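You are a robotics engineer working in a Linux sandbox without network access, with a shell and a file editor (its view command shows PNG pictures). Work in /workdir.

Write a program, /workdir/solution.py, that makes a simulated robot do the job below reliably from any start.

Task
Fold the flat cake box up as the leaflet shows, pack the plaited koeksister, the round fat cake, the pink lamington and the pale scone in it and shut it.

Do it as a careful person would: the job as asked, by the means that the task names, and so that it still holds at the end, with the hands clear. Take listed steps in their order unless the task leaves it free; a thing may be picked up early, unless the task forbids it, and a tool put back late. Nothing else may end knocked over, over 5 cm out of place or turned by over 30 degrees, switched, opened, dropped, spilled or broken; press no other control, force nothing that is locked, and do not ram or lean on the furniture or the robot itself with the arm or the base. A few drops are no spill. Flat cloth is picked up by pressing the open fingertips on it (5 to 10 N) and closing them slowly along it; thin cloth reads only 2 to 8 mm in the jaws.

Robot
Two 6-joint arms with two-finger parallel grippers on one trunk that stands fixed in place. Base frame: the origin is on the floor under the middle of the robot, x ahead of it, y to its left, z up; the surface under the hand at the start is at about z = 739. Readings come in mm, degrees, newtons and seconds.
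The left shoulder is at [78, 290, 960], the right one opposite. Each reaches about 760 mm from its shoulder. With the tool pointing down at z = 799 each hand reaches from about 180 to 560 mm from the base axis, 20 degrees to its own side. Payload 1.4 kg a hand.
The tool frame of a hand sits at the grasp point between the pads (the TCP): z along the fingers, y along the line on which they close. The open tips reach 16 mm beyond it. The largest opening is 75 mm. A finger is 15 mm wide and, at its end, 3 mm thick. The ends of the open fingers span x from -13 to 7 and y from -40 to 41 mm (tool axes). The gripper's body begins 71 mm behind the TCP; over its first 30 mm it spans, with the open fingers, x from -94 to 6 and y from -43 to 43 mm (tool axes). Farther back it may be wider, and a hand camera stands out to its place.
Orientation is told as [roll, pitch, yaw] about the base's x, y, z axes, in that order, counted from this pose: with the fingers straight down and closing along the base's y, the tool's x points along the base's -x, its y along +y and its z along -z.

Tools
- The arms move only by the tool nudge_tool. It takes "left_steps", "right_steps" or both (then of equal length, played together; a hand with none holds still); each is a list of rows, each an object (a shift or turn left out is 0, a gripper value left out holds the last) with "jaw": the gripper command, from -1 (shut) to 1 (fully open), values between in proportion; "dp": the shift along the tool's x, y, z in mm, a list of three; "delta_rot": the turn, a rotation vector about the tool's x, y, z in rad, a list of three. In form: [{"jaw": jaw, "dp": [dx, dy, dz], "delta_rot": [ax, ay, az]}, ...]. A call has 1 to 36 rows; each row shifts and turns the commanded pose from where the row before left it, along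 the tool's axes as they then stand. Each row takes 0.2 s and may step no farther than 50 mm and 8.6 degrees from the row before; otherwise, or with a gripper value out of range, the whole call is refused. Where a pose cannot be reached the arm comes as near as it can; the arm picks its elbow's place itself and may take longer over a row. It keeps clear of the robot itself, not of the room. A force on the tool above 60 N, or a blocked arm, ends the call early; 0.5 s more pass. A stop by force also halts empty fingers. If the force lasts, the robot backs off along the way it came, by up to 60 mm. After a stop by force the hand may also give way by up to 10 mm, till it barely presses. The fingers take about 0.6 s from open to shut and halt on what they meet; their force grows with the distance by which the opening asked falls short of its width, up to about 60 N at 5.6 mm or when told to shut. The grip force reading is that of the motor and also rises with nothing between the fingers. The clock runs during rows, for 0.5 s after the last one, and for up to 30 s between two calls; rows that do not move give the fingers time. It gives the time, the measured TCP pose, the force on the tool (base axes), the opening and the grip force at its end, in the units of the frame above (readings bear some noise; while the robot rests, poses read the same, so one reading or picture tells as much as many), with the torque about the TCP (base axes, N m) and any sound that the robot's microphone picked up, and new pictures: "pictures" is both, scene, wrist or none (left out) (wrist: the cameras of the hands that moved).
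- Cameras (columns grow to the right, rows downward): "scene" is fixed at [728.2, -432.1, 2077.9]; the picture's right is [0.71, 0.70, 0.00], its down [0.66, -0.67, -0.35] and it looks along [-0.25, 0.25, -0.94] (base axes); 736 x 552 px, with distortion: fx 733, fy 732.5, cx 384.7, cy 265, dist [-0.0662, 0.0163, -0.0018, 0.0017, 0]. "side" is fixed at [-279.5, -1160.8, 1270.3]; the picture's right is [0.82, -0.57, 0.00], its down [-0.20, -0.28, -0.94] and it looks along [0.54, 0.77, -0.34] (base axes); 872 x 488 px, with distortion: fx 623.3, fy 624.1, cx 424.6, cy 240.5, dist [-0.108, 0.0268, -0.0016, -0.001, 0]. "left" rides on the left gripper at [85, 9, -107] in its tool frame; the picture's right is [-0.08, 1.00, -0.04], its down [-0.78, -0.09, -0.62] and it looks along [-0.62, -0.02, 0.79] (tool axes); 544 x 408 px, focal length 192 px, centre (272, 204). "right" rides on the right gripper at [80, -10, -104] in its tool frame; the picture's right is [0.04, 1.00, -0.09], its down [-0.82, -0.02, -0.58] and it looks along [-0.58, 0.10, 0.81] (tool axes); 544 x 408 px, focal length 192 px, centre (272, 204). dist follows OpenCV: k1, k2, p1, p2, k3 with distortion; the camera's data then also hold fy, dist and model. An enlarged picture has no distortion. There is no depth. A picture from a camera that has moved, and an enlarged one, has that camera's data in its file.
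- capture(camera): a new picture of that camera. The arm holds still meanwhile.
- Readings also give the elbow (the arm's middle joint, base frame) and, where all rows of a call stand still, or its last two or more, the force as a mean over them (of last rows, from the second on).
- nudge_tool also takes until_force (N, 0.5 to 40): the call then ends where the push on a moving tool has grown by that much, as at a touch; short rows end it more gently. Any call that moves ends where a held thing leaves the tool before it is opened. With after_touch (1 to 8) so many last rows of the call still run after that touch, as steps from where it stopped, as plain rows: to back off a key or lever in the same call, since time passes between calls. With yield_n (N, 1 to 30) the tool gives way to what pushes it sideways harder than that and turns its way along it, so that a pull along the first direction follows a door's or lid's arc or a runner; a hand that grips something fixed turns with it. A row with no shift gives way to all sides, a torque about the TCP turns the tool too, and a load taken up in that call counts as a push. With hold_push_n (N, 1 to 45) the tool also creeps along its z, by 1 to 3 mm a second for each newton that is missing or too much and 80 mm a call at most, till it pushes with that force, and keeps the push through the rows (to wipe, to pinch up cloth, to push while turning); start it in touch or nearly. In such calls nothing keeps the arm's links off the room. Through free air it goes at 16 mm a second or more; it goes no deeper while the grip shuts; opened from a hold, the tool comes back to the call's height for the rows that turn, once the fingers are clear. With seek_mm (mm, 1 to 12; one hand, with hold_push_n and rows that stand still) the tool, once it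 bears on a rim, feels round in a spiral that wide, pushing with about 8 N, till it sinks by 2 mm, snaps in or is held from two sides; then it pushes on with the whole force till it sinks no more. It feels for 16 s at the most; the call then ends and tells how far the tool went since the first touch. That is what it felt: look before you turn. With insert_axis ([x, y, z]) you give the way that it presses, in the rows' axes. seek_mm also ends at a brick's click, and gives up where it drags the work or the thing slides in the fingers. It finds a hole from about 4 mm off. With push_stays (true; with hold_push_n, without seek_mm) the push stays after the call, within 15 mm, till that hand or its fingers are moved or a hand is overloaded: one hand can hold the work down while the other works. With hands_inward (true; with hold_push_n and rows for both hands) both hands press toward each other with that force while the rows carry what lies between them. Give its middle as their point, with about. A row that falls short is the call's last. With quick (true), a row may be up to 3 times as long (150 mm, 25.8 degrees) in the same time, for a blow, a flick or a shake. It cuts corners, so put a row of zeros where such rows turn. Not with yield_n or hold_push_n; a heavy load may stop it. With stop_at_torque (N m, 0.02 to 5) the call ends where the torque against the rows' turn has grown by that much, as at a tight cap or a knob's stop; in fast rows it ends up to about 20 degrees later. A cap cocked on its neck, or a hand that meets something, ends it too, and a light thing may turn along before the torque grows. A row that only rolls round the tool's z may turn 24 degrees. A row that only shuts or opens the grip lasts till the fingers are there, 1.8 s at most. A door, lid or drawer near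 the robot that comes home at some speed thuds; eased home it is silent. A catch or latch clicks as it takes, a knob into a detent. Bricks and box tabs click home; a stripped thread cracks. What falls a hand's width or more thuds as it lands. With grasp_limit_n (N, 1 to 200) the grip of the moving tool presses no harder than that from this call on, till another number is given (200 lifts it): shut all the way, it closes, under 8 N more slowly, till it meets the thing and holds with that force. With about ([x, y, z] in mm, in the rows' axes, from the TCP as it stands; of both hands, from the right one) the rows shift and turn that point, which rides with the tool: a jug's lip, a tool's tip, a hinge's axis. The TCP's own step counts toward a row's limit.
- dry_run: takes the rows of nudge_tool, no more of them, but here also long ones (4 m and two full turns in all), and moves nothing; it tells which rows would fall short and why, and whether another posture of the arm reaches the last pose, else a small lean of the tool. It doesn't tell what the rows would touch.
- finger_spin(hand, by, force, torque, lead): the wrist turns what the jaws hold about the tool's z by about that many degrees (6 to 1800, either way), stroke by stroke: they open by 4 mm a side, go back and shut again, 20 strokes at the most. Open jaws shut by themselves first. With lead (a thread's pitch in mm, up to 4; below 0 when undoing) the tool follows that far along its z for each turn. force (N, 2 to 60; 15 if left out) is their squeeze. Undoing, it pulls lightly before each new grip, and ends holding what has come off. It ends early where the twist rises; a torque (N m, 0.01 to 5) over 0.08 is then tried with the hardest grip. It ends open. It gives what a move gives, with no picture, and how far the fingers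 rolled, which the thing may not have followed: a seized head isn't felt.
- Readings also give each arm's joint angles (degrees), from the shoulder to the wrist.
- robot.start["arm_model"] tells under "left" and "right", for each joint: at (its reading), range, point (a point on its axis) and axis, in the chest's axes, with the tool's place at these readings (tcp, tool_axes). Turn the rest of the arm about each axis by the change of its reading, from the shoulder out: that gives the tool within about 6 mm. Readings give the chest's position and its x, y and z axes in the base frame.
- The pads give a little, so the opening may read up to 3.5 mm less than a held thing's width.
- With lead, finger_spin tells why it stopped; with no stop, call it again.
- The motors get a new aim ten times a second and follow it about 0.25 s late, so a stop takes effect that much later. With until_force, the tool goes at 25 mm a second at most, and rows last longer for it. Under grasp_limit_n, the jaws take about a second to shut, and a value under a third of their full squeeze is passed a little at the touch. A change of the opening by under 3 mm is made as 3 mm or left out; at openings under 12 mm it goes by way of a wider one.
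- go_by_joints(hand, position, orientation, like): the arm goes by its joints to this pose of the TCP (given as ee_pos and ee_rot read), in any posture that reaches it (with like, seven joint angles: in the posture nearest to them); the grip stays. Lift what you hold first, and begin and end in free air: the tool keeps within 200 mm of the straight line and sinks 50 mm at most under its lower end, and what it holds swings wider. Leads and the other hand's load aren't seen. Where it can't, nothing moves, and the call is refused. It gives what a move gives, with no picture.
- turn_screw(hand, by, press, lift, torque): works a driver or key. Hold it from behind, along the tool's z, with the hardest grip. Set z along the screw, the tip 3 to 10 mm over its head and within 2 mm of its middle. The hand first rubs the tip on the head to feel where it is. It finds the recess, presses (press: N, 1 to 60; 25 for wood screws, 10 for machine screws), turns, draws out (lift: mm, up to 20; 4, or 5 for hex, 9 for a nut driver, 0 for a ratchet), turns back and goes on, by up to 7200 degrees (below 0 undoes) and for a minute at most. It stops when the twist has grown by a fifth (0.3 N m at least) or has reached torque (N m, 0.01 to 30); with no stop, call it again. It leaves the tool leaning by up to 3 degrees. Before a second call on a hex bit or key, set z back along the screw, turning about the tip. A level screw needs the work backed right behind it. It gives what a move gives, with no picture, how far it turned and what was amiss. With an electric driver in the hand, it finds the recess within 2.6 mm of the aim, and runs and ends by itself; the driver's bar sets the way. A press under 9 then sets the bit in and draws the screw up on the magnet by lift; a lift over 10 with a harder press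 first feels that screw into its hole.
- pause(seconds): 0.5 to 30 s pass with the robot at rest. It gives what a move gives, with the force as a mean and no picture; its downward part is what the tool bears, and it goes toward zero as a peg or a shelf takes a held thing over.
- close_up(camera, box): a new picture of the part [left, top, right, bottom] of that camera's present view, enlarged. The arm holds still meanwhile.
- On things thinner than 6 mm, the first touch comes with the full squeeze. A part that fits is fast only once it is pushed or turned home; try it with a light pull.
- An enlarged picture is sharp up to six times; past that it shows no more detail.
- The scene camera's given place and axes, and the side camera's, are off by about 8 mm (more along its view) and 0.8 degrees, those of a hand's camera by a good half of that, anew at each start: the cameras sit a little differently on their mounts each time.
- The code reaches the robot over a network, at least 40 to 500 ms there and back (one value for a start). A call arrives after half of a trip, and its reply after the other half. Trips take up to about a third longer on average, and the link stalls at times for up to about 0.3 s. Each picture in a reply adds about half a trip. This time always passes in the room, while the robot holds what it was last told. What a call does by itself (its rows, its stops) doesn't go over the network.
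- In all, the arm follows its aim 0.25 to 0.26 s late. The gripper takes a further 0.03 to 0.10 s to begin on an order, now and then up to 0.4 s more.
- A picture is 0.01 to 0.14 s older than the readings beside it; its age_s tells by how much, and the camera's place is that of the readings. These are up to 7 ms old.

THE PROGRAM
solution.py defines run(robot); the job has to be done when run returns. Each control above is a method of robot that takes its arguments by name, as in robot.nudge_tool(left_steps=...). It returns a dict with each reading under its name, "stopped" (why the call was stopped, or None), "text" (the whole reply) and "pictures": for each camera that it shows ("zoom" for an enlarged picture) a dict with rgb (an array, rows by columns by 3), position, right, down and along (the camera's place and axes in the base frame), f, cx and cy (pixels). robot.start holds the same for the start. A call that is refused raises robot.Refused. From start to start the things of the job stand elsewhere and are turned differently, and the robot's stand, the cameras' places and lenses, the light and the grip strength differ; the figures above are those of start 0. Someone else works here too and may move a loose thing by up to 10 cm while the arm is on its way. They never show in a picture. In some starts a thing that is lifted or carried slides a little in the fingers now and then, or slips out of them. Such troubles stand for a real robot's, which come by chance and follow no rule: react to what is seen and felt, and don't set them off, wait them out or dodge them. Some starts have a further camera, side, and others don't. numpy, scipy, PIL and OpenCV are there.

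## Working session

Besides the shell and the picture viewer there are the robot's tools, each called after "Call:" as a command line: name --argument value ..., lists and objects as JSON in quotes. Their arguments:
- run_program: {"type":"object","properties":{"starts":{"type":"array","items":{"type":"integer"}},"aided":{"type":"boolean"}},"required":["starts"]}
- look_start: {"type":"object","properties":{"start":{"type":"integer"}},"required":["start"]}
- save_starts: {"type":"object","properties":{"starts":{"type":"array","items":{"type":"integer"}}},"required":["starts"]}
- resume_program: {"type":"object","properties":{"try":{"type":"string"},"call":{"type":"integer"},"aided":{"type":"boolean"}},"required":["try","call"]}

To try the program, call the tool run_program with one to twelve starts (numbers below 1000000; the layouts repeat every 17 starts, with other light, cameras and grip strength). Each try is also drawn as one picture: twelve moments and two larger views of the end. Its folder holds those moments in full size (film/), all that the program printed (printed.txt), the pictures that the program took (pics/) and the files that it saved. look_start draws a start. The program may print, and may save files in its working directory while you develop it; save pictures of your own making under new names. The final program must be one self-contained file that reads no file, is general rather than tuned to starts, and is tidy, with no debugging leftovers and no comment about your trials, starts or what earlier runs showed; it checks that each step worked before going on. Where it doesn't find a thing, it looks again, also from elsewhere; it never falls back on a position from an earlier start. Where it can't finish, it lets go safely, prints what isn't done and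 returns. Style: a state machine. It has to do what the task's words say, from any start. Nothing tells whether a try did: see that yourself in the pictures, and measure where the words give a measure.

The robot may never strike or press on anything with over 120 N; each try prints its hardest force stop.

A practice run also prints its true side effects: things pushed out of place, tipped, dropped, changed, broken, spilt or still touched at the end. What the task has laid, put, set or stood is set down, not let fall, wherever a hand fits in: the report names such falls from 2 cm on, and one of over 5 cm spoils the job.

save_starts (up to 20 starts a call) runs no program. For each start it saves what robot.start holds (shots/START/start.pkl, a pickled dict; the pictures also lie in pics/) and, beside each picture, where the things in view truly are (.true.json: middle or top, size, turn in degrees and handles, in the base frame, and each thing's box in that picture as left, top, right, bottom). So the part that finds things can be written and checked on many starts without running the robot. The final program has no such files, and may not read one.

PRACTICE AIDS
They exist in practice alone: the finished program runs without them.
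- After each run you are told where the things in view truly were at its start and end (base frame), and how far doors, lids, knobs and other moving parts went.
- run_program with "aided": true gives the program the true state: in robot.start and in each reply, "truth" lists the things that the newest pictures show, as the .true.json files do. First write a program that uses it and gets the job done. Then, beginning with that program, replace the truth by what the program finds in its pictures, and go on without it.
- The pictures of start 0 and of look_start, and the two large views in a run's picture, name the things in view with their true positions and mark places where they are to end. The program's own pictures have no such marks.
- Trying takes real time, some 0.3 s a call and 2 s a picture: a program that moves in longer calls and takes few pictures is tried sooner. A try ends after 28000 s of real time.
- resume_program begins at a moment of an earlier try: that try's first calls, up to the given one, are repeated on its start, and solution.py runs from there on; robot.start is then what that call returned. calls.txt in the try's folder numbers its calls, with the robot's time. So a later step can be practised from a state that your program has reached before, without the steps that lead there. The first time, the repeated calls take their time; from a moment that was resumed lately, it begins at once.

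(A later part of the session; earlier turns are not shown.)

```bash
cd /workdir && ls dev && wc -l dev/k*.py && tail -70 /tmp/tt.out; ps aux | grep tt.py | head
```

```text
cal.pkl
dbg.py
e8.py
ed.py
fake.py
feas.py
k1_geom.py
k2_vision.py
k3_motion.py
k4_scene.py
k4_track.py
k5_fold.py
k6_cakes.py
k7_job.py
last.sh
lf.sh
lg.sh
ll.sh
looks.pkl
lr.sh
ls.sh
mk.sh
mkset.py
mont.py
off.py
old
places.py
res.py
tt.py
tv.py
x4.py
x5.py
x6.py
   195 dev/k1_geom.py
   286 dev/k2_vision.py
   362 dev/k3_motion.py
   191 dev/k4_scene.py
   263 dev/k4_track.py
   356 dev/k5_fold.py
   178 dev/k6_cakes.py
   272 dev/k7_job.py
  2103 total
agent    11604  0.0  0.0   4320  2664 ?        S    05:18   0:00 grep tt.py
```

```bash
cd /workdir && cat dev/k4_track.py && cat dev/x5.py && cat dev/tt.py
```

```text
# ---------------------------------------------------------------- following the box as it is folded

NAMES = list(PANELS)
TRIED_FOLDS = {**{name: np.arange(-80 if "ear" in name else 0, 112, 3.5) for name in NAMES[1:]}, "front": np.arange(0, 94, 3),
               "top": np.arange(0, 91, 30), "inner": np.arange(0, 128, 3.5), "back": np.arange(0, 93, 2), "lid": np.arange(0, 98, 1.5)}
LOCKED_PANELS = ("front", "top", "inner", "near side", "far side", "near front ear", "far front ear")
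DIRECTIONS = 16


def blank_map():
    """The number of the panel at each square millimetre of the flat blank, or -1; the origin is at (400, 400)."""
    numbers = np.full((800, 800), -1, np.int32)
    for k, panel in enumerate(PANELS.values()):
        low, high = panel[3].min(0).astype(int) - 1, panel[3].max(0).astype(int) + 1
        cells = np.mgrid[low[0]:high[0], low[1]:high[1]].reshape(2, -1)
        numbers[tuple(cells[:, within(panel[3], cells.T + 0.5)] + 400)] = k
    return numbers


BLANK_MAP = blank_map()


def panel_at(points):
    cells = np.clip(points + 400, 0, 799).astype(int)
    return BLANK_MAP[cells[..., 0], cells[..., 1]]


def blank_edges():
    """Points on both faces along the cut edges, and on the outer face along the creases: panels, places, normals, parents."""
    rows = []
    for k, (parent, _, _, outline) in enumerate(PANELS.values()):
        for count, (point, normal) in enumerate(zip(*outline_samples(outline, 4.5))):
            beyond = panel_at(point + normal)
            if beyond < 0 or (NAMES[beyond] == parent and count % 2 == 0):
                rows.append((k, (*point, count % 2 * CARD), (*normal, 0), beyond))
    return map(np.array, zip(*rows))


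EDGE_PANELS, EDGE_POINTS, EDGE_NORMALS, EDGE_PARENTS = blank_edges()
EDGE_CREASES = EDGE_PARENTS >= 0
OUTLINES = np.array([lifted(np.pad(panel[3], ((0, 12 - len(panel[3])), (0, 0)), "edge"), CARD / 2) for panel in PANELS.values()])


class Shape:
    """The box's edges in the room."""

    def __init__(self, where, folds):
        self.frames = where @ np.array(list(panel_poses(folds).values()))
        self.outlines = OUTLINES @ self.frames[:, :3, :3].transpose(0, 2, 1) + self.frames[:, None, :3, 3]
        self.turns = self.frames[EDGE_PANELS, :3, :3]
        self.points = self.turned(EDGE_POINTS) + self.frames[EDGE_PANELS, :3, 3]
        self.flanks = np.where(EDGE_CREASES[:, None], -self.frames[EDGE_PARENTS, :3, 2], self.turned(EDGE_NORMALS))
        self.faces = self.turns[..., 2] * np.sign(EDGE_POINTS[:, 2:] - CARD / 2)
        self.tangents = self.turned(EDGE_NORMALS[:, (1, 0, 2)] * (-1, 1, 0))
        self.sharp = ~EDGE_CREASES | (np.array([folds[name] for name in NAMES])[EDGE_PANELS] > 25)

    def turned(self, vectors):
        return np.einsum("nij,nj->ni", self.turns, vectors)

    def seen_from(self, eye):
        """The numbers of the edge points that no panel hides from the eye."""
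        rays = eye - self.points
        facing = np.flatnonzero(self.sharp & (((rays * self.flanks).sum(1) > 0) | ((rays * self.faces).sum(1) > 0)))
        local = (np.r_[[eye], self.points[facing]] - self.frames[:, None, :3, 3]) @ self.frames[:, :3, :3] - CARD / 2 * Z
        eyes, points = local[:, :1], local[:, 1:]
        share = points[..., 2] / (points[..., 2] - eyes[..., 2] + 1e-9)
        met = panel_at(points[..., :2] + share[..., None] * (eyes - points)[..., :2])
        return facing[~((met == np.arange(len(NAMES))[:, None]) & (met != EDGE_PANELS[facing]) & (share > 0) & (share < 1)).any(0)]


class Edges:
    """How strong an edge of card a view shows at each pixel and in each direction; above 1 it stands out from the grain."""

    def __init__(self, view):
        self.view, self.camera = view, view.pose
        tint = chroma(cv2.GaussianBlur(view.rgb, (0, 0), 1.5))
        card, bare = view.palette.is_card(tint), view.palette.is_table(tint)
        self.plain = ndimage.maximum_filter(card | bare, 5)
        self.card = cv2.resize(card.astype(np.float32) - bare, None, fx=0.25, fy=0.25, interpolation=cv2.INTER_AREA)
        near_card = ndimage.maximum_filter(ndimage.minimum_filter(card, 3), 15)
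        roots = cv2.GaussianBlur(np.sqrt(view.rgb + 4) @ np.float32([(0.4, 1), (0.4, -1), (0.2, 0)]), (0, 0), 0.8)
        slopes = [cv2.Sobel(roots, -1, *order) for order in ((1, 0), (0, 1))]
        offsets = np.stack(np.mgrid[-5:6, -5:6][::-1], -1)
        layers = []
        for normal in (heading(180 * k / DIRECTIONS)[:2].astype(np.float32) for k in range(DIRECTIONS)):
            stroke = np.exp(-2 * (offsets @ normal) ** 2 - (offsets ** 2).sum(-1) / 24)
            across = cv2.filter2D(slopes[0] * normal[0] + slopes[1] * normal[1], -1, stroke / stroke.sum())
            layers.append(cv2.magnitude(*cv2.split(across)))
        self.strength = np.array(layers) * near_card / np.float32(P['r0'] * np.median(layers[0]) + P['r1'])
        self.nearby = np.array([cv2.GaussianBlur(cv2.dilate(layer ** 2 / (1 + layer ** 2), np.ones((3, 3))), (0, 0), 1.0)
                                for layer in self.strength])

    def expected(self, shape):
        """The edge points that should show: their numbers, pixels, normals in the picture, directions and lengths."""
        seen = shape.seen_from(self.camera[:3, 3])
        pixels, ahead = self.view.project(shape.points[seen] + np.multiply.outer((0, 1), shape.tangents[seen]), self.camera)
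        shown = self.view.shows(pixels, 4)
        normals = (ahead - pixels)[shown, ::-1] * (-1, 1)
        lengths = np.linalg.norm(normals, axis=1) + 1e-9
        directions = np.round(np.arctan2(normals[:, 1], normals[:, 0]) / np.pi * DIRECTIONS).astype(int) % DIRECTIONS
        return seen[shown], pixels[shown], normals / lengths[:, None], directions, np.minimum(lengths, 1)

    def cells(self, pixels):
        columns, rows = np.moveaxis(np.clip(pixels.round().astype(int), 0, np.array(self.plain.shape[::-1]) - 1), -1, 0)
        return rows, columns

    def support(self, shape):
        """For each panel, how much the picture speaks for its place, and how much of its edge should show."""
        seen, pixels, _, directions, lengths = self.expected(shape)
        cells = self.cells(pixels)
        lengths = lengths * self.plain[cells]
        votes = self.nearby[(directions, *cells)] - np.where(EDGE_CREASES[seen], P['bc'], P['b'])
        return np.array([np.bincount(EDGE_PANELS[seen], weights, len(NAMES)) for weights in (votes * lengths, lengths)])

    def cover(self, shape):
        """How many square millimetres more of card than of table show within the box's outline."""
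        inside = np.zeros(self.card.shape, np.uint8)
        for outline in np.clip(self.view.project(shape.outlines, self.camera) - 1, -4000, 4000).astype(np.int32):
            cv2.fillConvexPoly(inside, outline, 1, shift=2)
        depth = np.linalg.norm(shape.points.mean(0) - self.camera[:3, 3])
        return np.vdot(self.card, inside) * (4 * depth / self.view.focal[0]) ** 2

    def aim(self, shape, reach, toll):
        """The turn of the camera, by some pixels at a toll for each, that lays the expected edges best on those that show."""
        _, pixels, _, directions, lengths = self.expected(shape)
        shifts = np.mgrid[-reach:reach + 1:2, -reach:reach + 1:2].reshape(2, -1).T
        scores = self.nearby[(directions, *self.cells(pixels + shifts[:, None]))] @ lengths - toll * np.linalg.norm(shifts, axis=1)
        right, down = np.degrees(shifts[np.argmax(scores)] / self.view.focal)
        return scores.max(), np.array([0, 0, 0, down, -right, 0])

    def matches(self, shape, reach):
        """The edge points that show within some pixels of their places: their numbers, where they show, and normals."""
        seen, pixels, normals, directions, lengths = self.expected(shape)
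        offsets = np.arange(-reach - 0.5, reach + 0.6, 0.5)
        lines = pixels[:, None] + offsets[:, None] * normals[:, None]
        strength = ndimage.map_coordinates(self.strength, np.broadcast_arrays(directions[:, None], lines[..., 1], lines[..., 0]), order=1)
        peaks = strength[:, 1:-1] * (strength[:, 1:-1] > np.maximum(strength[:, :-2], strength[:, 2:]))
        best = np.argmax(np.minimum(peaks, P['cap']) / (1 + (offsets[1:-1] / reach) ** 2 * P['near']), 1)
        good = np.flatnonzero((peaks[np.arange(len(best)), best] > P['th']) & (lengths > 0.2))
        return seen[good], lines[good, best[good] + 1], normals[good]


class Tracker:
    """Fits the box's pose and folds to the scene camera's view, which comes first, and to those of the hands."""

    CAMERA_PLAY = np.array([1.5, 1.5, 1.5, 0.3, 0.3, 0.3])

    def __init__(self, box, folds, pictures):
        self.pose, self.folds, self.thought = box.pose, dict(folds), dict(folds)
        self.fast = LOCKED_PANELS if box.locked else ()
        self.pictures, self.slack = pictures, np.zeros((len(pictures), 6))
        self.place_cameras()

    def merits(self, folds):
        """How much speaks for these folds in all, against those that were thought, and for each panel by itself."""
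        shape = Shape(self.pose, folds)
        votes = sum(picture.support(shape)[0] for picture in self.pictures)
        changes = np.abs([folds[name] - self.thought[name] for name in NAMES])
        return (votes.sum() + sum(picture.cover(shape) for picture in self.pictures) / P['area']
                - (P['p0'] * np.minimum(changes / 15, 1) + P['p1'] * changes).sum()), *votes

    def locate(self):
        """Find the box roughly by its outline against the table."""
        view, middle = self.pictures[0].view, self.pose[:3, 3]
        plan = Plan(view, middle[2], middle - 520, middle + 520)
        outlines = [apply(inv(self.pose), cast(outline, view.pose[:3, 3], middle[2]))[:, :2] for outline in Shape(self.pose, self.folds).outlines]
        self.pose = plan.match(view.palette.is_card(plan.tint), view.palette.is_table(plan.tint), outlines,
                               bearing(self.pose[:, 0]) + np.arange(-72, 73, 6), (20, 16))[0]

    def align(self):
        """Lay the box's edges on those in the scene camera's view, and then aim the hands' cameras at them."""
        trials = [self.pose @ slid((0, 0, angle)) for angle in range(-8, 9)]
        (_, slack), where = max(((self.pictures[0].aim(Shape(T, self.folds), 50, 0.1), T) for T in trials), key=lambda trial: trial[0][0])
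        camera = self.pictures[0].camera
        middle = apply(camera @ small_pose(-slack) @ inv(camera), where[None, :3, 3])
        self.pose = pose(where[:3, :3], cast(middle, camera[:3, 3], where[2, 3])[0])
        self.refine(4, 1, 0)
        self.slack[1:] = [picture.aim(Shape(self.pose, self.folds), 18, 1)[1] for picture in self.pictures[1:]]
        self.place_cameras()
        self.refine(4, len(self.pictures), 0)

    def refine(self, reach, count, fold_play):
        """One round of fitting to the edges found in the first so many pictures."""
        found = [picture.matches(Shape(self.pose, self.folds), reach) for picture in self.pictures[:count]]
        play = np.r_[8, 8, 3, [fold_play * (name not in self.fast) for name in NAMES[1:]], np.zeros(6), np.tile(self.CAMERA_PLAY, len(self.slack) - 1)]

        def changed(v):
            shift, bends, slack = np.split(v * play, [3, len(NAMES) + 2])
            return self.pose @ slid(shift), {name: self.folds[name] + bend for name, bend in zip(NAMES, (0, *bends))}, self.slack + slack.reshape(-1, 6)

        def misses(v):
            where, folds, slack = changed(v)
            points = Shape(where, folds).points
            return np.concatenate([((picture.view.project(points[seen], picture.view.pose @ small_pose(off)) - pixels) * normals).sum(1)
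                                   for picture, off, (seen, pixels, normals) in zip(self.pictures, slack, found)])

        v = np.zeros(len(play))
        now = misses(v)
        slopes = np.array([misses(0.01 * row) - now if scale else 0 * now for row, scale in zip(np.eye(len(v)), play)]) / 0.01
        drift = np.r_[0, 0, 0, [(self.folds[name] - self.thought[name]) / (fold_play or 1) for name in NAMES[1:]], (self.slack / self.CAMERA_PLAY).ravel()]
        for scale in np.linspace(reach, reach / 3, 6):
            weighted = slopes * P['w'] / (1 + ((now + v @ slopes) / scale) ** 2) ** 2
            v = -np.linalg.solve(weighted @ slopes.T + np.eye(len(v)), weighted @ now + drift)
        self.pose, self.folds, self.slack = changed(v)
        self.place_cameras()

    def place_cameras(self):
        for picture, off in zip(self.pictures, self.slack):
            picture.camera = picture.view.pose @ small_pose(off)

    def search(self, name, folds):
        """The folds with the best angles for a crease and for those beyond it, and their merit."""
        angles = np.r_[folds[name], TRIED_FOLDS[name]]
        merits = np.array([self.merits({**folds, name: angle}) for angle in angles])
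        beyond = [other for other in NAMES if PANELS[other][0] == name]
        own, chosen = merits[:, 1 + NAMES.index(name)], [np.argmax(merits[:, 0])]
        for k in np.argsort(-own):
            if beyond and len(chosen) < 3 + (name == "top") and np.abs(angles[chosen] - angles[k]).min() > 4 * len(chosen) - 2:
                chosen.append(k)
        results = []
        for k in chosen:
            result = {**folds, name: angles[k]}, merits[k, 0]
            for other in beyond:
                result = self.search(other, result[0])
            results.append(result)
        return max(results, key=lambda result: result[1])

    def fit(self):
        """Gives how well the pictures bear the result out."""
        self.locate()
        self.align()
        for _ in range(2):
            before = self.folds
            for name in NAMES:
                if PANELS[name][0] == "bottom" and name not in self.fast:
                    self.folds = self.search(name, self.folds)[0]
            news = {name: self.folds[name] for name in NAMES if abs(self.folds[name] - before[name]) > 4}
            self.thought.update(news)
            for reach in (4, 3, 3):
                self.refine(reach, len(self.pictures), 10)
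            if not news:
                break
        votes, lengths = sum(picture.support(Shape(self.pose, self.folds)).sum(1) for picture in self.pictures)
        return votes / (lengths + 1)


def track(box, views):
    """Bring the box's pose and folds up to date; tells whether the views show it well enough."""
    pictures, best = [Edges(view) for view in views], (-1, None)
    springy = ("back", "lid") if box.locked else ("front", "top", "inner")
    for folds in (box.folds, {**box.folds, **{name: 0.62 * box.folds[name] for name in springy}}):
        tracker = Tracker(box, folds, pictures)
        best = max(best, (tracker.fit(), tracker), key=lambda pair: pair[0])
        if best[0] > 0.41:
            break
    quality, tracker = best
    box.last=best#DBG
    box.pose = tracker.pose
    if quality > 0.3:
        box.folds.update(tracker.folds)
    return quality > 0.3
_track0=track
def track(box,views):
    prior=(box.pose.copy(),dict(box.folds));t=_tm.process_time();ok=_track0(box,views);q,T=box.__dict__.pop('last');s=f'see q{q:.2f} {_tm.process_time()-t:.0f}s'
    L=_REC[-1]['look']=dict(prior=prior,views=[(v.pose,v.palette.card,v.palette.table) for v in views],locked=box.locked,got=(box.pose.copy(),dict(T.folds)))
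    if _TRUTH:
        L.update(W=job.W,true=(job.W@true_box(),true_folds()),fresh=[_SHORT[k[14:]] for k,t in _TRUTH.items() if k[14:] in _SHORT and t.get('n',0)>_N[0]-len(views)-1])
        d=inv(L['true'][0])@box.pose;d=np.r_[d[:2,3],bearing(d[:,0])]
        if np.abs(d).max()>2.5: s+=f' POSE{d}'
        s+=''.join(f" ERR:{_AB[k]}={T.folds[k]:.0f}({L['true'][1][k]:.0f})" for k in L['fresh'] if abs(T.folds[k]-L['true'][1][k])>(15 if k in('top','inner') else 5))
    else: s+=f" @{box.pose[0,3]:.0f},{box.pose[1,3]:.0f},{bearing(box.pose[:,0]):.0f}"+''.join(f" {_AB[k]}={T.folds[k]:.0f}" for k in _AB if abs(T.folds[k]-_SHOWN.get(k,0))>3);_SHOWN.update(T.folds)
    log(s);return ok
def main(robot):
    global job
    if not _STATE: job=Job(robot);job.next='look_over';job.count={}
    job.count={};bad=0
    if not _STATE: job.recover()
    while job.next:
        n=job.next;job.count[n]=job.count.get(n,0)+1
        if job.count[n]>LIMIT.get(n,4) or bad>2: print('gave up',n);break
        try: bad and job.recover();s=getattr(job,n)();job.next=s and s.__name__;bad=0
        except Trouble as e: log('TROUBLE',e);print(n,'trouble:',str(e)[:80]);bad+=1
        if n=='look_over' and _TRUTH: job.W=job.box.pose@inv(true_box());log('W',apply(job.W,true_box()[:3,3])-true_box()[:3,3],bearing(job.W[:,0]))
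        mark(n if job.next!=n else f'{n}{job.count[n]}')
        if n==STOP and job.next!=n: break
LIMIT={'fold_sides':18,'fold_ears':12,'fold_front':14,'fold_wings':16,'raise_back':8,'pack':12,'shut':3};STOP=None
"""tracker test: tt.py step [k=v ...]"""
import os;os.environ['OMP_NUM_THREADS']=os.environ['OPENBLAS_NUM_THREADS']='1'
exec(open('/workdir/dev/off.py').read());cv2.setNumThreads(1)
P=dict(r0=3.5,r1=0.2,b=0.45,bc=0.3,area=600,cap=3,near=2,th=0.9,w=0.2,p0=5,p1=0.02,doubt=(0.3,0.22))
def stale_fixed(S):
    for L in S: L['ok']=[k for k in AB if k in L['fresh'] or (k=='back' and 'lid' in L['fresh'])]
    return S
def one(i):
    L=S[i];V=views_of(L);t=time.process_time();b=box_of(L['prior']);b.locked=L['true'][1]['front']>88 and L['true'][1]['top']>70;track(b,V);q,T=b.last;t=time.process_time()-t
    d=inv(L['true'][0])@T.pose
    return dict(i=i,q=q,t=t,d=np.r_[d[:2,3],bearing(d[:,0])],e={k:T.folds[k]-L['true'][1].get(k,0) for k in AB},folds=T.folds,pose=T.pose,slack=T.slack)
S=stale_fixed(looks())
if __name__=='__main__':
    import multiprocessing as mp
    sel=eval(sys.argv[1])
    for a in sys.argv[2:]: k,v=a.split('=');P[k]=eval(v)
    with mp.Pool(2) as p: R=p.map(one,[i for i in sel if i<len(S)],1)
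    pickle.dump(R,open('/tmp/tt.pkl','wb'));n=0
    for r in R:
        L=S[r['i']];bad={k:v for k,v in r['e'].items() if abs(v)>(20 if k in('top','inner') else 7) and k in L['ok'] and not('front ear' in k and L['true'][1].get('front',0)>80)}
        if bad or np.abs(r['d']).max()>3.5 or r['q']<0.15:
            n+=1
            if n<P.get('show',25): print(r['i'],L['run'],'q%.2f'%r['q'],r['d'].round(1),' '.join(f"{AB[k]}:{L['prior'][1][k]:.0f}>{r['folds'][k]:.0f}({L['true'][1][k]:.0f})" for k in bad))
    D=np.array([r['d'] for r in R]);print('bad',n,'of',len(R),'t %.1f max %.1f'%(np.mean([r['t'] for r in R]),max(r['t'] for r in R)),'q',np.percentile([r['q'] for r in R],(0,5,50)),'pose',np.median(D,0),np.percentile(np.abs(D),90,axis=0))
    print(' '.join('%s %.1f/%.1f'%(AB[k],np.median(e),np.percentile(np.abs(e),90)) for k in AB for e in [[r['e'][k] for r in R if k in S[r['i']]['ok'] and abs(S[r['i']]['true'][1][k])>2]] if e))
```

```bash
cd /workdir && cat dev/k7_job.py
```

```text
# ---------------------------------------------------------------- the job

FOLDING_PLACE, PACKING_PLACE = (412.0, -240.0, 0.0), (402.0, -135.0, -2.0)
WALLS, WINGS = ("near side", "far side"), ("far wing", "near wing")
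EARS = ("far back ear", "near back ear", "near front ear", "far front ear")


class Job:
    """The state machine. Each state is a method that does one step, checks it, and gives the next state."""

    def __init__(self, robot):
        self.rig = Rig(robot)
        self.left, self.right = self.rig.left, self.rig.right
        self.box = Box(shifted(slid(FOLDING_PLACE), TABLE_Z * Z))
        self.folds = self.box.folds
        self.room = Room(self.rig, self.box)
        self.hands, self.packer = Hands(self.rig, self.room, self.box), Packer(self.rig, self.room)
        self.corner = self.tray_home = None
        self.places, self.slides = {}, 0

    # ---- looking

    def stand_aside(self, points, arms=None):
        for arm in arms or (self.right, self.left):
            step = self.room.lookout(arm, points)
            if np.abs(arm.aim_at(step) - arm.aim).max() > 8:
                self.room.go(arm, step, grasp_limit_n=FULL_GRIP)

    def see_blank(self):
        """Find the flat blank anew; tells whether it lies as it was thought to."""
        self.stand_aside(self.box.points())
        view = self.rig.look("scene", self.box.points(110))
        camera = fit_camera_to_blank(view, inv(search_blank(view, self.box.pose[2, 3])[0]) @ view.pose, level=True)
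        if camera is None:
            raise Trouble("the flat box isn't to be seen")
        before, self.box.pose = self.box.pose, view.pose @ inv(camera)
        log('blank',self.box.pose[:3,3],bearing(self.box.pose[:,0]))
        return np.less(gap(before, self.box.pose), (1.5, 0.5)).all()

    def see_box(self, arms=None):
        """See where the box is and how it is folded; where it isn't found, or not all of it, look again."""
        arms, margin = arms or (self.right, self.left), 40
        for _ in range(4):
            self.stand_aside(self.box.points(margin - 40), arms)
            views = [self.rig.look(name, self.box.points(margin)) for name in ("scene", *(arm.side for arm in arms))]
            before, found = self.box.points(), track(self.box, views)
            if found and margin == 40 and np.abs(self.box.points() - before).max() < 50:
                return
            margin = 40 if found else 200
        raise Trouble("the box isn't to be seen")

    def see_cakes(self):
        """Find the tray and the cakes anew; where the scene camera misses a cake, the hands' cameras look too."""
        z, fixtures = self.box.pose[2, 3], self.room.fixtures
        around = np.concatenate([apply(fixtures["tray"].pose, lifted(outline_samples(rectangle(TRAY_SIZE + more), 50)[0], 20))
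                                 for more in (-90, 0, 200)] + [apply(self.box.pose, lifted(outline_samples(rectangle(140), 30)[0], 20))])
        self.stand_aside(around)
        cakes, kinds = [], [kind for kind, _ in CAKE_SEATS]
        for name in ("scene", *SIDES):
            view = self.rig.look(name, around + 60 * unit(around - around.mean(0)))
            if name == "scene":
                fixtures["tray"] = find_tray(view, z)
            blocks = self.room.blocks(("bottom", "tray", "wall", *range(len(CAKE_SEATS)))) + list(map(cake_block, cakes))
            for cake in find_cakes(view, kinds, z + CARD, around.min(0) - 100, around.max(0) + 100, blocks):
                cakes.append(cake)
                kinds.remove(cake.kind)
            if not kinds:
                break
        else:
            raise Trouble("the %s isn't to be seen" % kinds[0])
        for k, cake in enumerate(cakes):
            on_tray = (np.abs(apply(inv(fixtures["tray"].pose), cake.pose[:3, 3])) < fixtures["tray"].half).all()
            cake.pose[2, 3] = z + (TRAY_FLOOR if on_tray else CARD)
            fixtures[k] = cake_block(cake)
        return cakes

    def recover(self):
        """Let go with both hands, and see how the box has fared."""
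        for arm in (self.left, self.right):
            self.room.let_go(arm)
            with contextlib.suppress(Trouble):
                self.rig.settle(arm)
        if self.left.sightings:
            self.see_box()

    # ---- states

    def look_over(self):
        self.stand_aside(np.array(list(itertools.product(range(270, 700, 70), range(-560, 400, 80), [TABLE_Z]))))
        scene, whole = self.rig.cameras["scene"], self.rig.look("scene")
        self.box.pose = search_blank(whole, TABLE_Z)[0]
        view = self.rig.look("scene", self.box.points(45))
        camera = fit_camera_to_blank(view, inv(self.box.pose) @ view.pose)
        if camera is None:
            raise Trouble("the flat box isn't to be seen")
        seen = view.pose @ inv(camera)
        self.box.pose = pose(turn(Z, bearing(seen[:, 0])), (*seen[:2, 3], (2 * TABLE_Z + seen[2, 3]) / 3))
        whole.pose = scene.pose = self.box.pose @ camera
        whole.palette = scene.palette = Palette.of_blank(view, camera)
        self.corner, self.room.fixtures = find_fixtures(whole, self.box.pose[2, 3])
        return self.learn_right

    def learn(self, arm, count):
        """Have an arm see the blank from so many places; what it saw while the blank was moved doesn't count."""
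        kept = list(arm.sightings)
        survey(self.room, arm, np.r_[FOLDING_PLACE[:2], self.box.pose[2, 3]], count - len(kept))
        if not self.see_blank():
            arm.sightings = kept
            fit_arm(arm)
        return len(arm.sightings) >= 0.7 * count

    def learn_right(self):
        return self.learn_left if self.learn(self.right, 12) else self.learn_right

    def learn_left(self):
        return self.fold_sides if self.learn(self.left, 10) else self.learn_left

    def put_in_place(self, liked):
        """Slide the box by a standing side wall to a place near the liked one, if it isn't there; tells whether it was slid."""
        walls = [name for name in WALLS if self.folds[name] > 53]
        if liked not in self.places:
            pried = (-137, 0) if liked == FOLDING_PLACE else (-124.5, -220)
            self.places[liked] = Place(self.box, self.room.fixtures, self.corner,
                                       np.r_[apply(self.right.foot, (*liked[:2], TABLE_Z))[:2], liked[2]], pried)
        place = self.places[liked]
        self.slides = self.slides + 1 if walls and not place.suits(self.box.pose) and self.slides < 2 else 0
        if not self.slides:
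            return False
        log('place',place.pose[:3,3],bearing(place.pose[:,0]))
        first_that_works(walls, lambda name: self.hands.slide(self.right, name, place.pose))
        self.see_box()
        return True

    def stand_up(self, names):
        """Take the panel that is furthest on one step toward standing upright; tells whether all stand."""
        def step(name):
            if self.folds[name] < 53:
                self.hands.pry(self.right, name)
            else:
                self.hands.flatten(self.right, name, 170, 6)

        names = sorted((name for name in names if self.folds[name] < 90), key=lambda name: -round(self.folds[name] / 10))
        if names:
            first_that_works(names, step)
            self.see_box()
        return not names

    def fold_sides(self):
        done = not self.put_in_place(FOLDING_PLACE) and self.stand_up(WALLS)
        return self.fold_ears if done else self.fold_sides

    def fold_ears(self):
        ears = [name for name in EARS if self.folds[name] < 83]
        if not ears:
            return self.fold_front
        if not self.put_in_place(FOLDING_PLACE):
            self.hands.swing_ear(self.right, ears[0], 158, 6)
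            self.see_box()
        return self.fold_ears

    def fold_front(self):
        self.box.locked = self.rig.clicks > 0 and self.folds["front"] > 80 and self.folds["top"] + self.folds["inner"] > 165
        if self.box.locked:
            return self.fold_wings
        if self.folds["front"] < 8 and self.hands.slope("top") < 24:
            self.hands.pry(self.right, "top", 88)
        elif self.folds["front"] < 8 and self.hands.slope("top") < 62:
            self.hands.crease_inner(self.right)
        elif self.folds["front"] < 42:
            self.hands.pry(self.right, "front")
        elif self.put_in_place(PACKING_PLACE):
            return self.fold_front
        else:
            self.hands.roll_in(self.left, self.right)
        self.see_box()
        return self.fold_front

    def fold_wings(self):
        done = not self.put_in_place(PACKING_PLACE) and self.stand_up(WINGS)
        return self.raise_back if done else self.fold_wings

    def raise_back(self):
        if self.folds["back"] > 18:
            return self.pack
        if self.put_in_place(PACKING_PLACE):
            return self.raise_back
        if self.folds["flap"] < 38:
            self.hands.pry(self.right, "flap", 100)
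        else:
            out = self.hands.pin(self.left, (-10, 20), itertools.product((150, 180), (20, 28, 36)))
            self.hands.raise_lid(self.right)
            self.rig.move(self.left, out, 15)
        self.see_box()
        return self.raise_back

    def pack(self):
        loose = dict(enumerate(self.see_cakes()))
        seats = []
        for kind, place in CAKE_SEATS:
            seat = self.box.pose @ pose(p=(*place, CARD))
            on_it = [k for k, cake in loose.items() if cake.kind == kind and gap(cake.pose, seat)[0] < 20]
            if on_it:
                del loose[on_it[0]]
            else:
                seats.append((kind, seat))
        strays = [k for k, cake in loose.items() if (np.abs(apply(inv(self.box.pose), cake.pose[:3, 3])) < EAR_Y).all()]
        moves = [(k, seat) for k, (kind, seat) in itertools.product(strays, seats) if loose[k].kind == kind]
        moves += [(k, seat) for (kind, seat), k in itertools.product(seats, loose) if loose[k].kind == kind and k not in strays]
        for arm, (k, seat) in itertools.product((self.left, self.right), moves):
            block = self.room.fixtures.pop(k)
            holds = self.packer.plan(arm, loose[k], seat)
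            if holds:
                self.packer.carry(arm, loose[k], *holds)
                self.see_box()
                return self.pack
            self.room.fixtures[k] = block
        if len(strays) == len(loose):
            return self.put_tray_back
        tray = self.room.fixtures["tray"].pose
        self.tray_home = tray if self.tray_home is None else self.tray_home
        self.packer.shift_tray(self.left, shifted(tray, 70 * unit((ARM_FOOT["left"] - tray[:3, 3]) * (1, 1, 0))))
        return self.pack

    def put_tray_back(self):
        tray = self.room.fixtures["tray"].pose
        if self.tray_home is not None:
            home = min((self.tray_home, self.tray_home @ slid((0, 0, 180))), key=lambda T: gap(T, tray)[1])
            if np.greater(gap(tray, home), (20, 10)).any():
                self.packer.shift_tray(self.left, home)
                self.see_cakes()
                return self.put_tray_back
        return self.shut

    def shut(self):
        if self.put_in_place(PACKING_PLACE):
            return self.shut
        hands, left, right = self.hands, self.left, self.right
        out = hands.pin_front(left)
        stance = hands.lower_lid(right)
        self.rig.move(left, out, 12)
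        self.see_box([left])
        out = hands.tuck_flap(left)
        stance.frame = hands.crease_frame("back")
        hands.roll_lid(right, stance, (74, 79, 82))
        self.rig.guide(left, out, 60)
        hands.press_home(right, stance, 82)
        self.see_box()
        return self.check_lid

    def check_lid(self):
        slope = 180 - self.folds["back"] - self.folds["lid"]
        if slope > 18:
            return self.shut
        if slope > 3 or self.folds["back"] < 84:
            self.hands.press_again(self.right)
            self.see_box()
            return self.check_lid
        if min(self.folds["flap"] - 76, *(self.folds[wing] - 85 for wing in WINGS)) < 0:
            raise Trouble("the flap or a wing is outside the box")
        return None


def first_that_works(names, step):
    """Take the step for the first of the names at which the hand can get."""
    for name in names[:-1]:
        try:
            return step(name)
        except OutOfReach:
            continue
    return step(names[-1])
```

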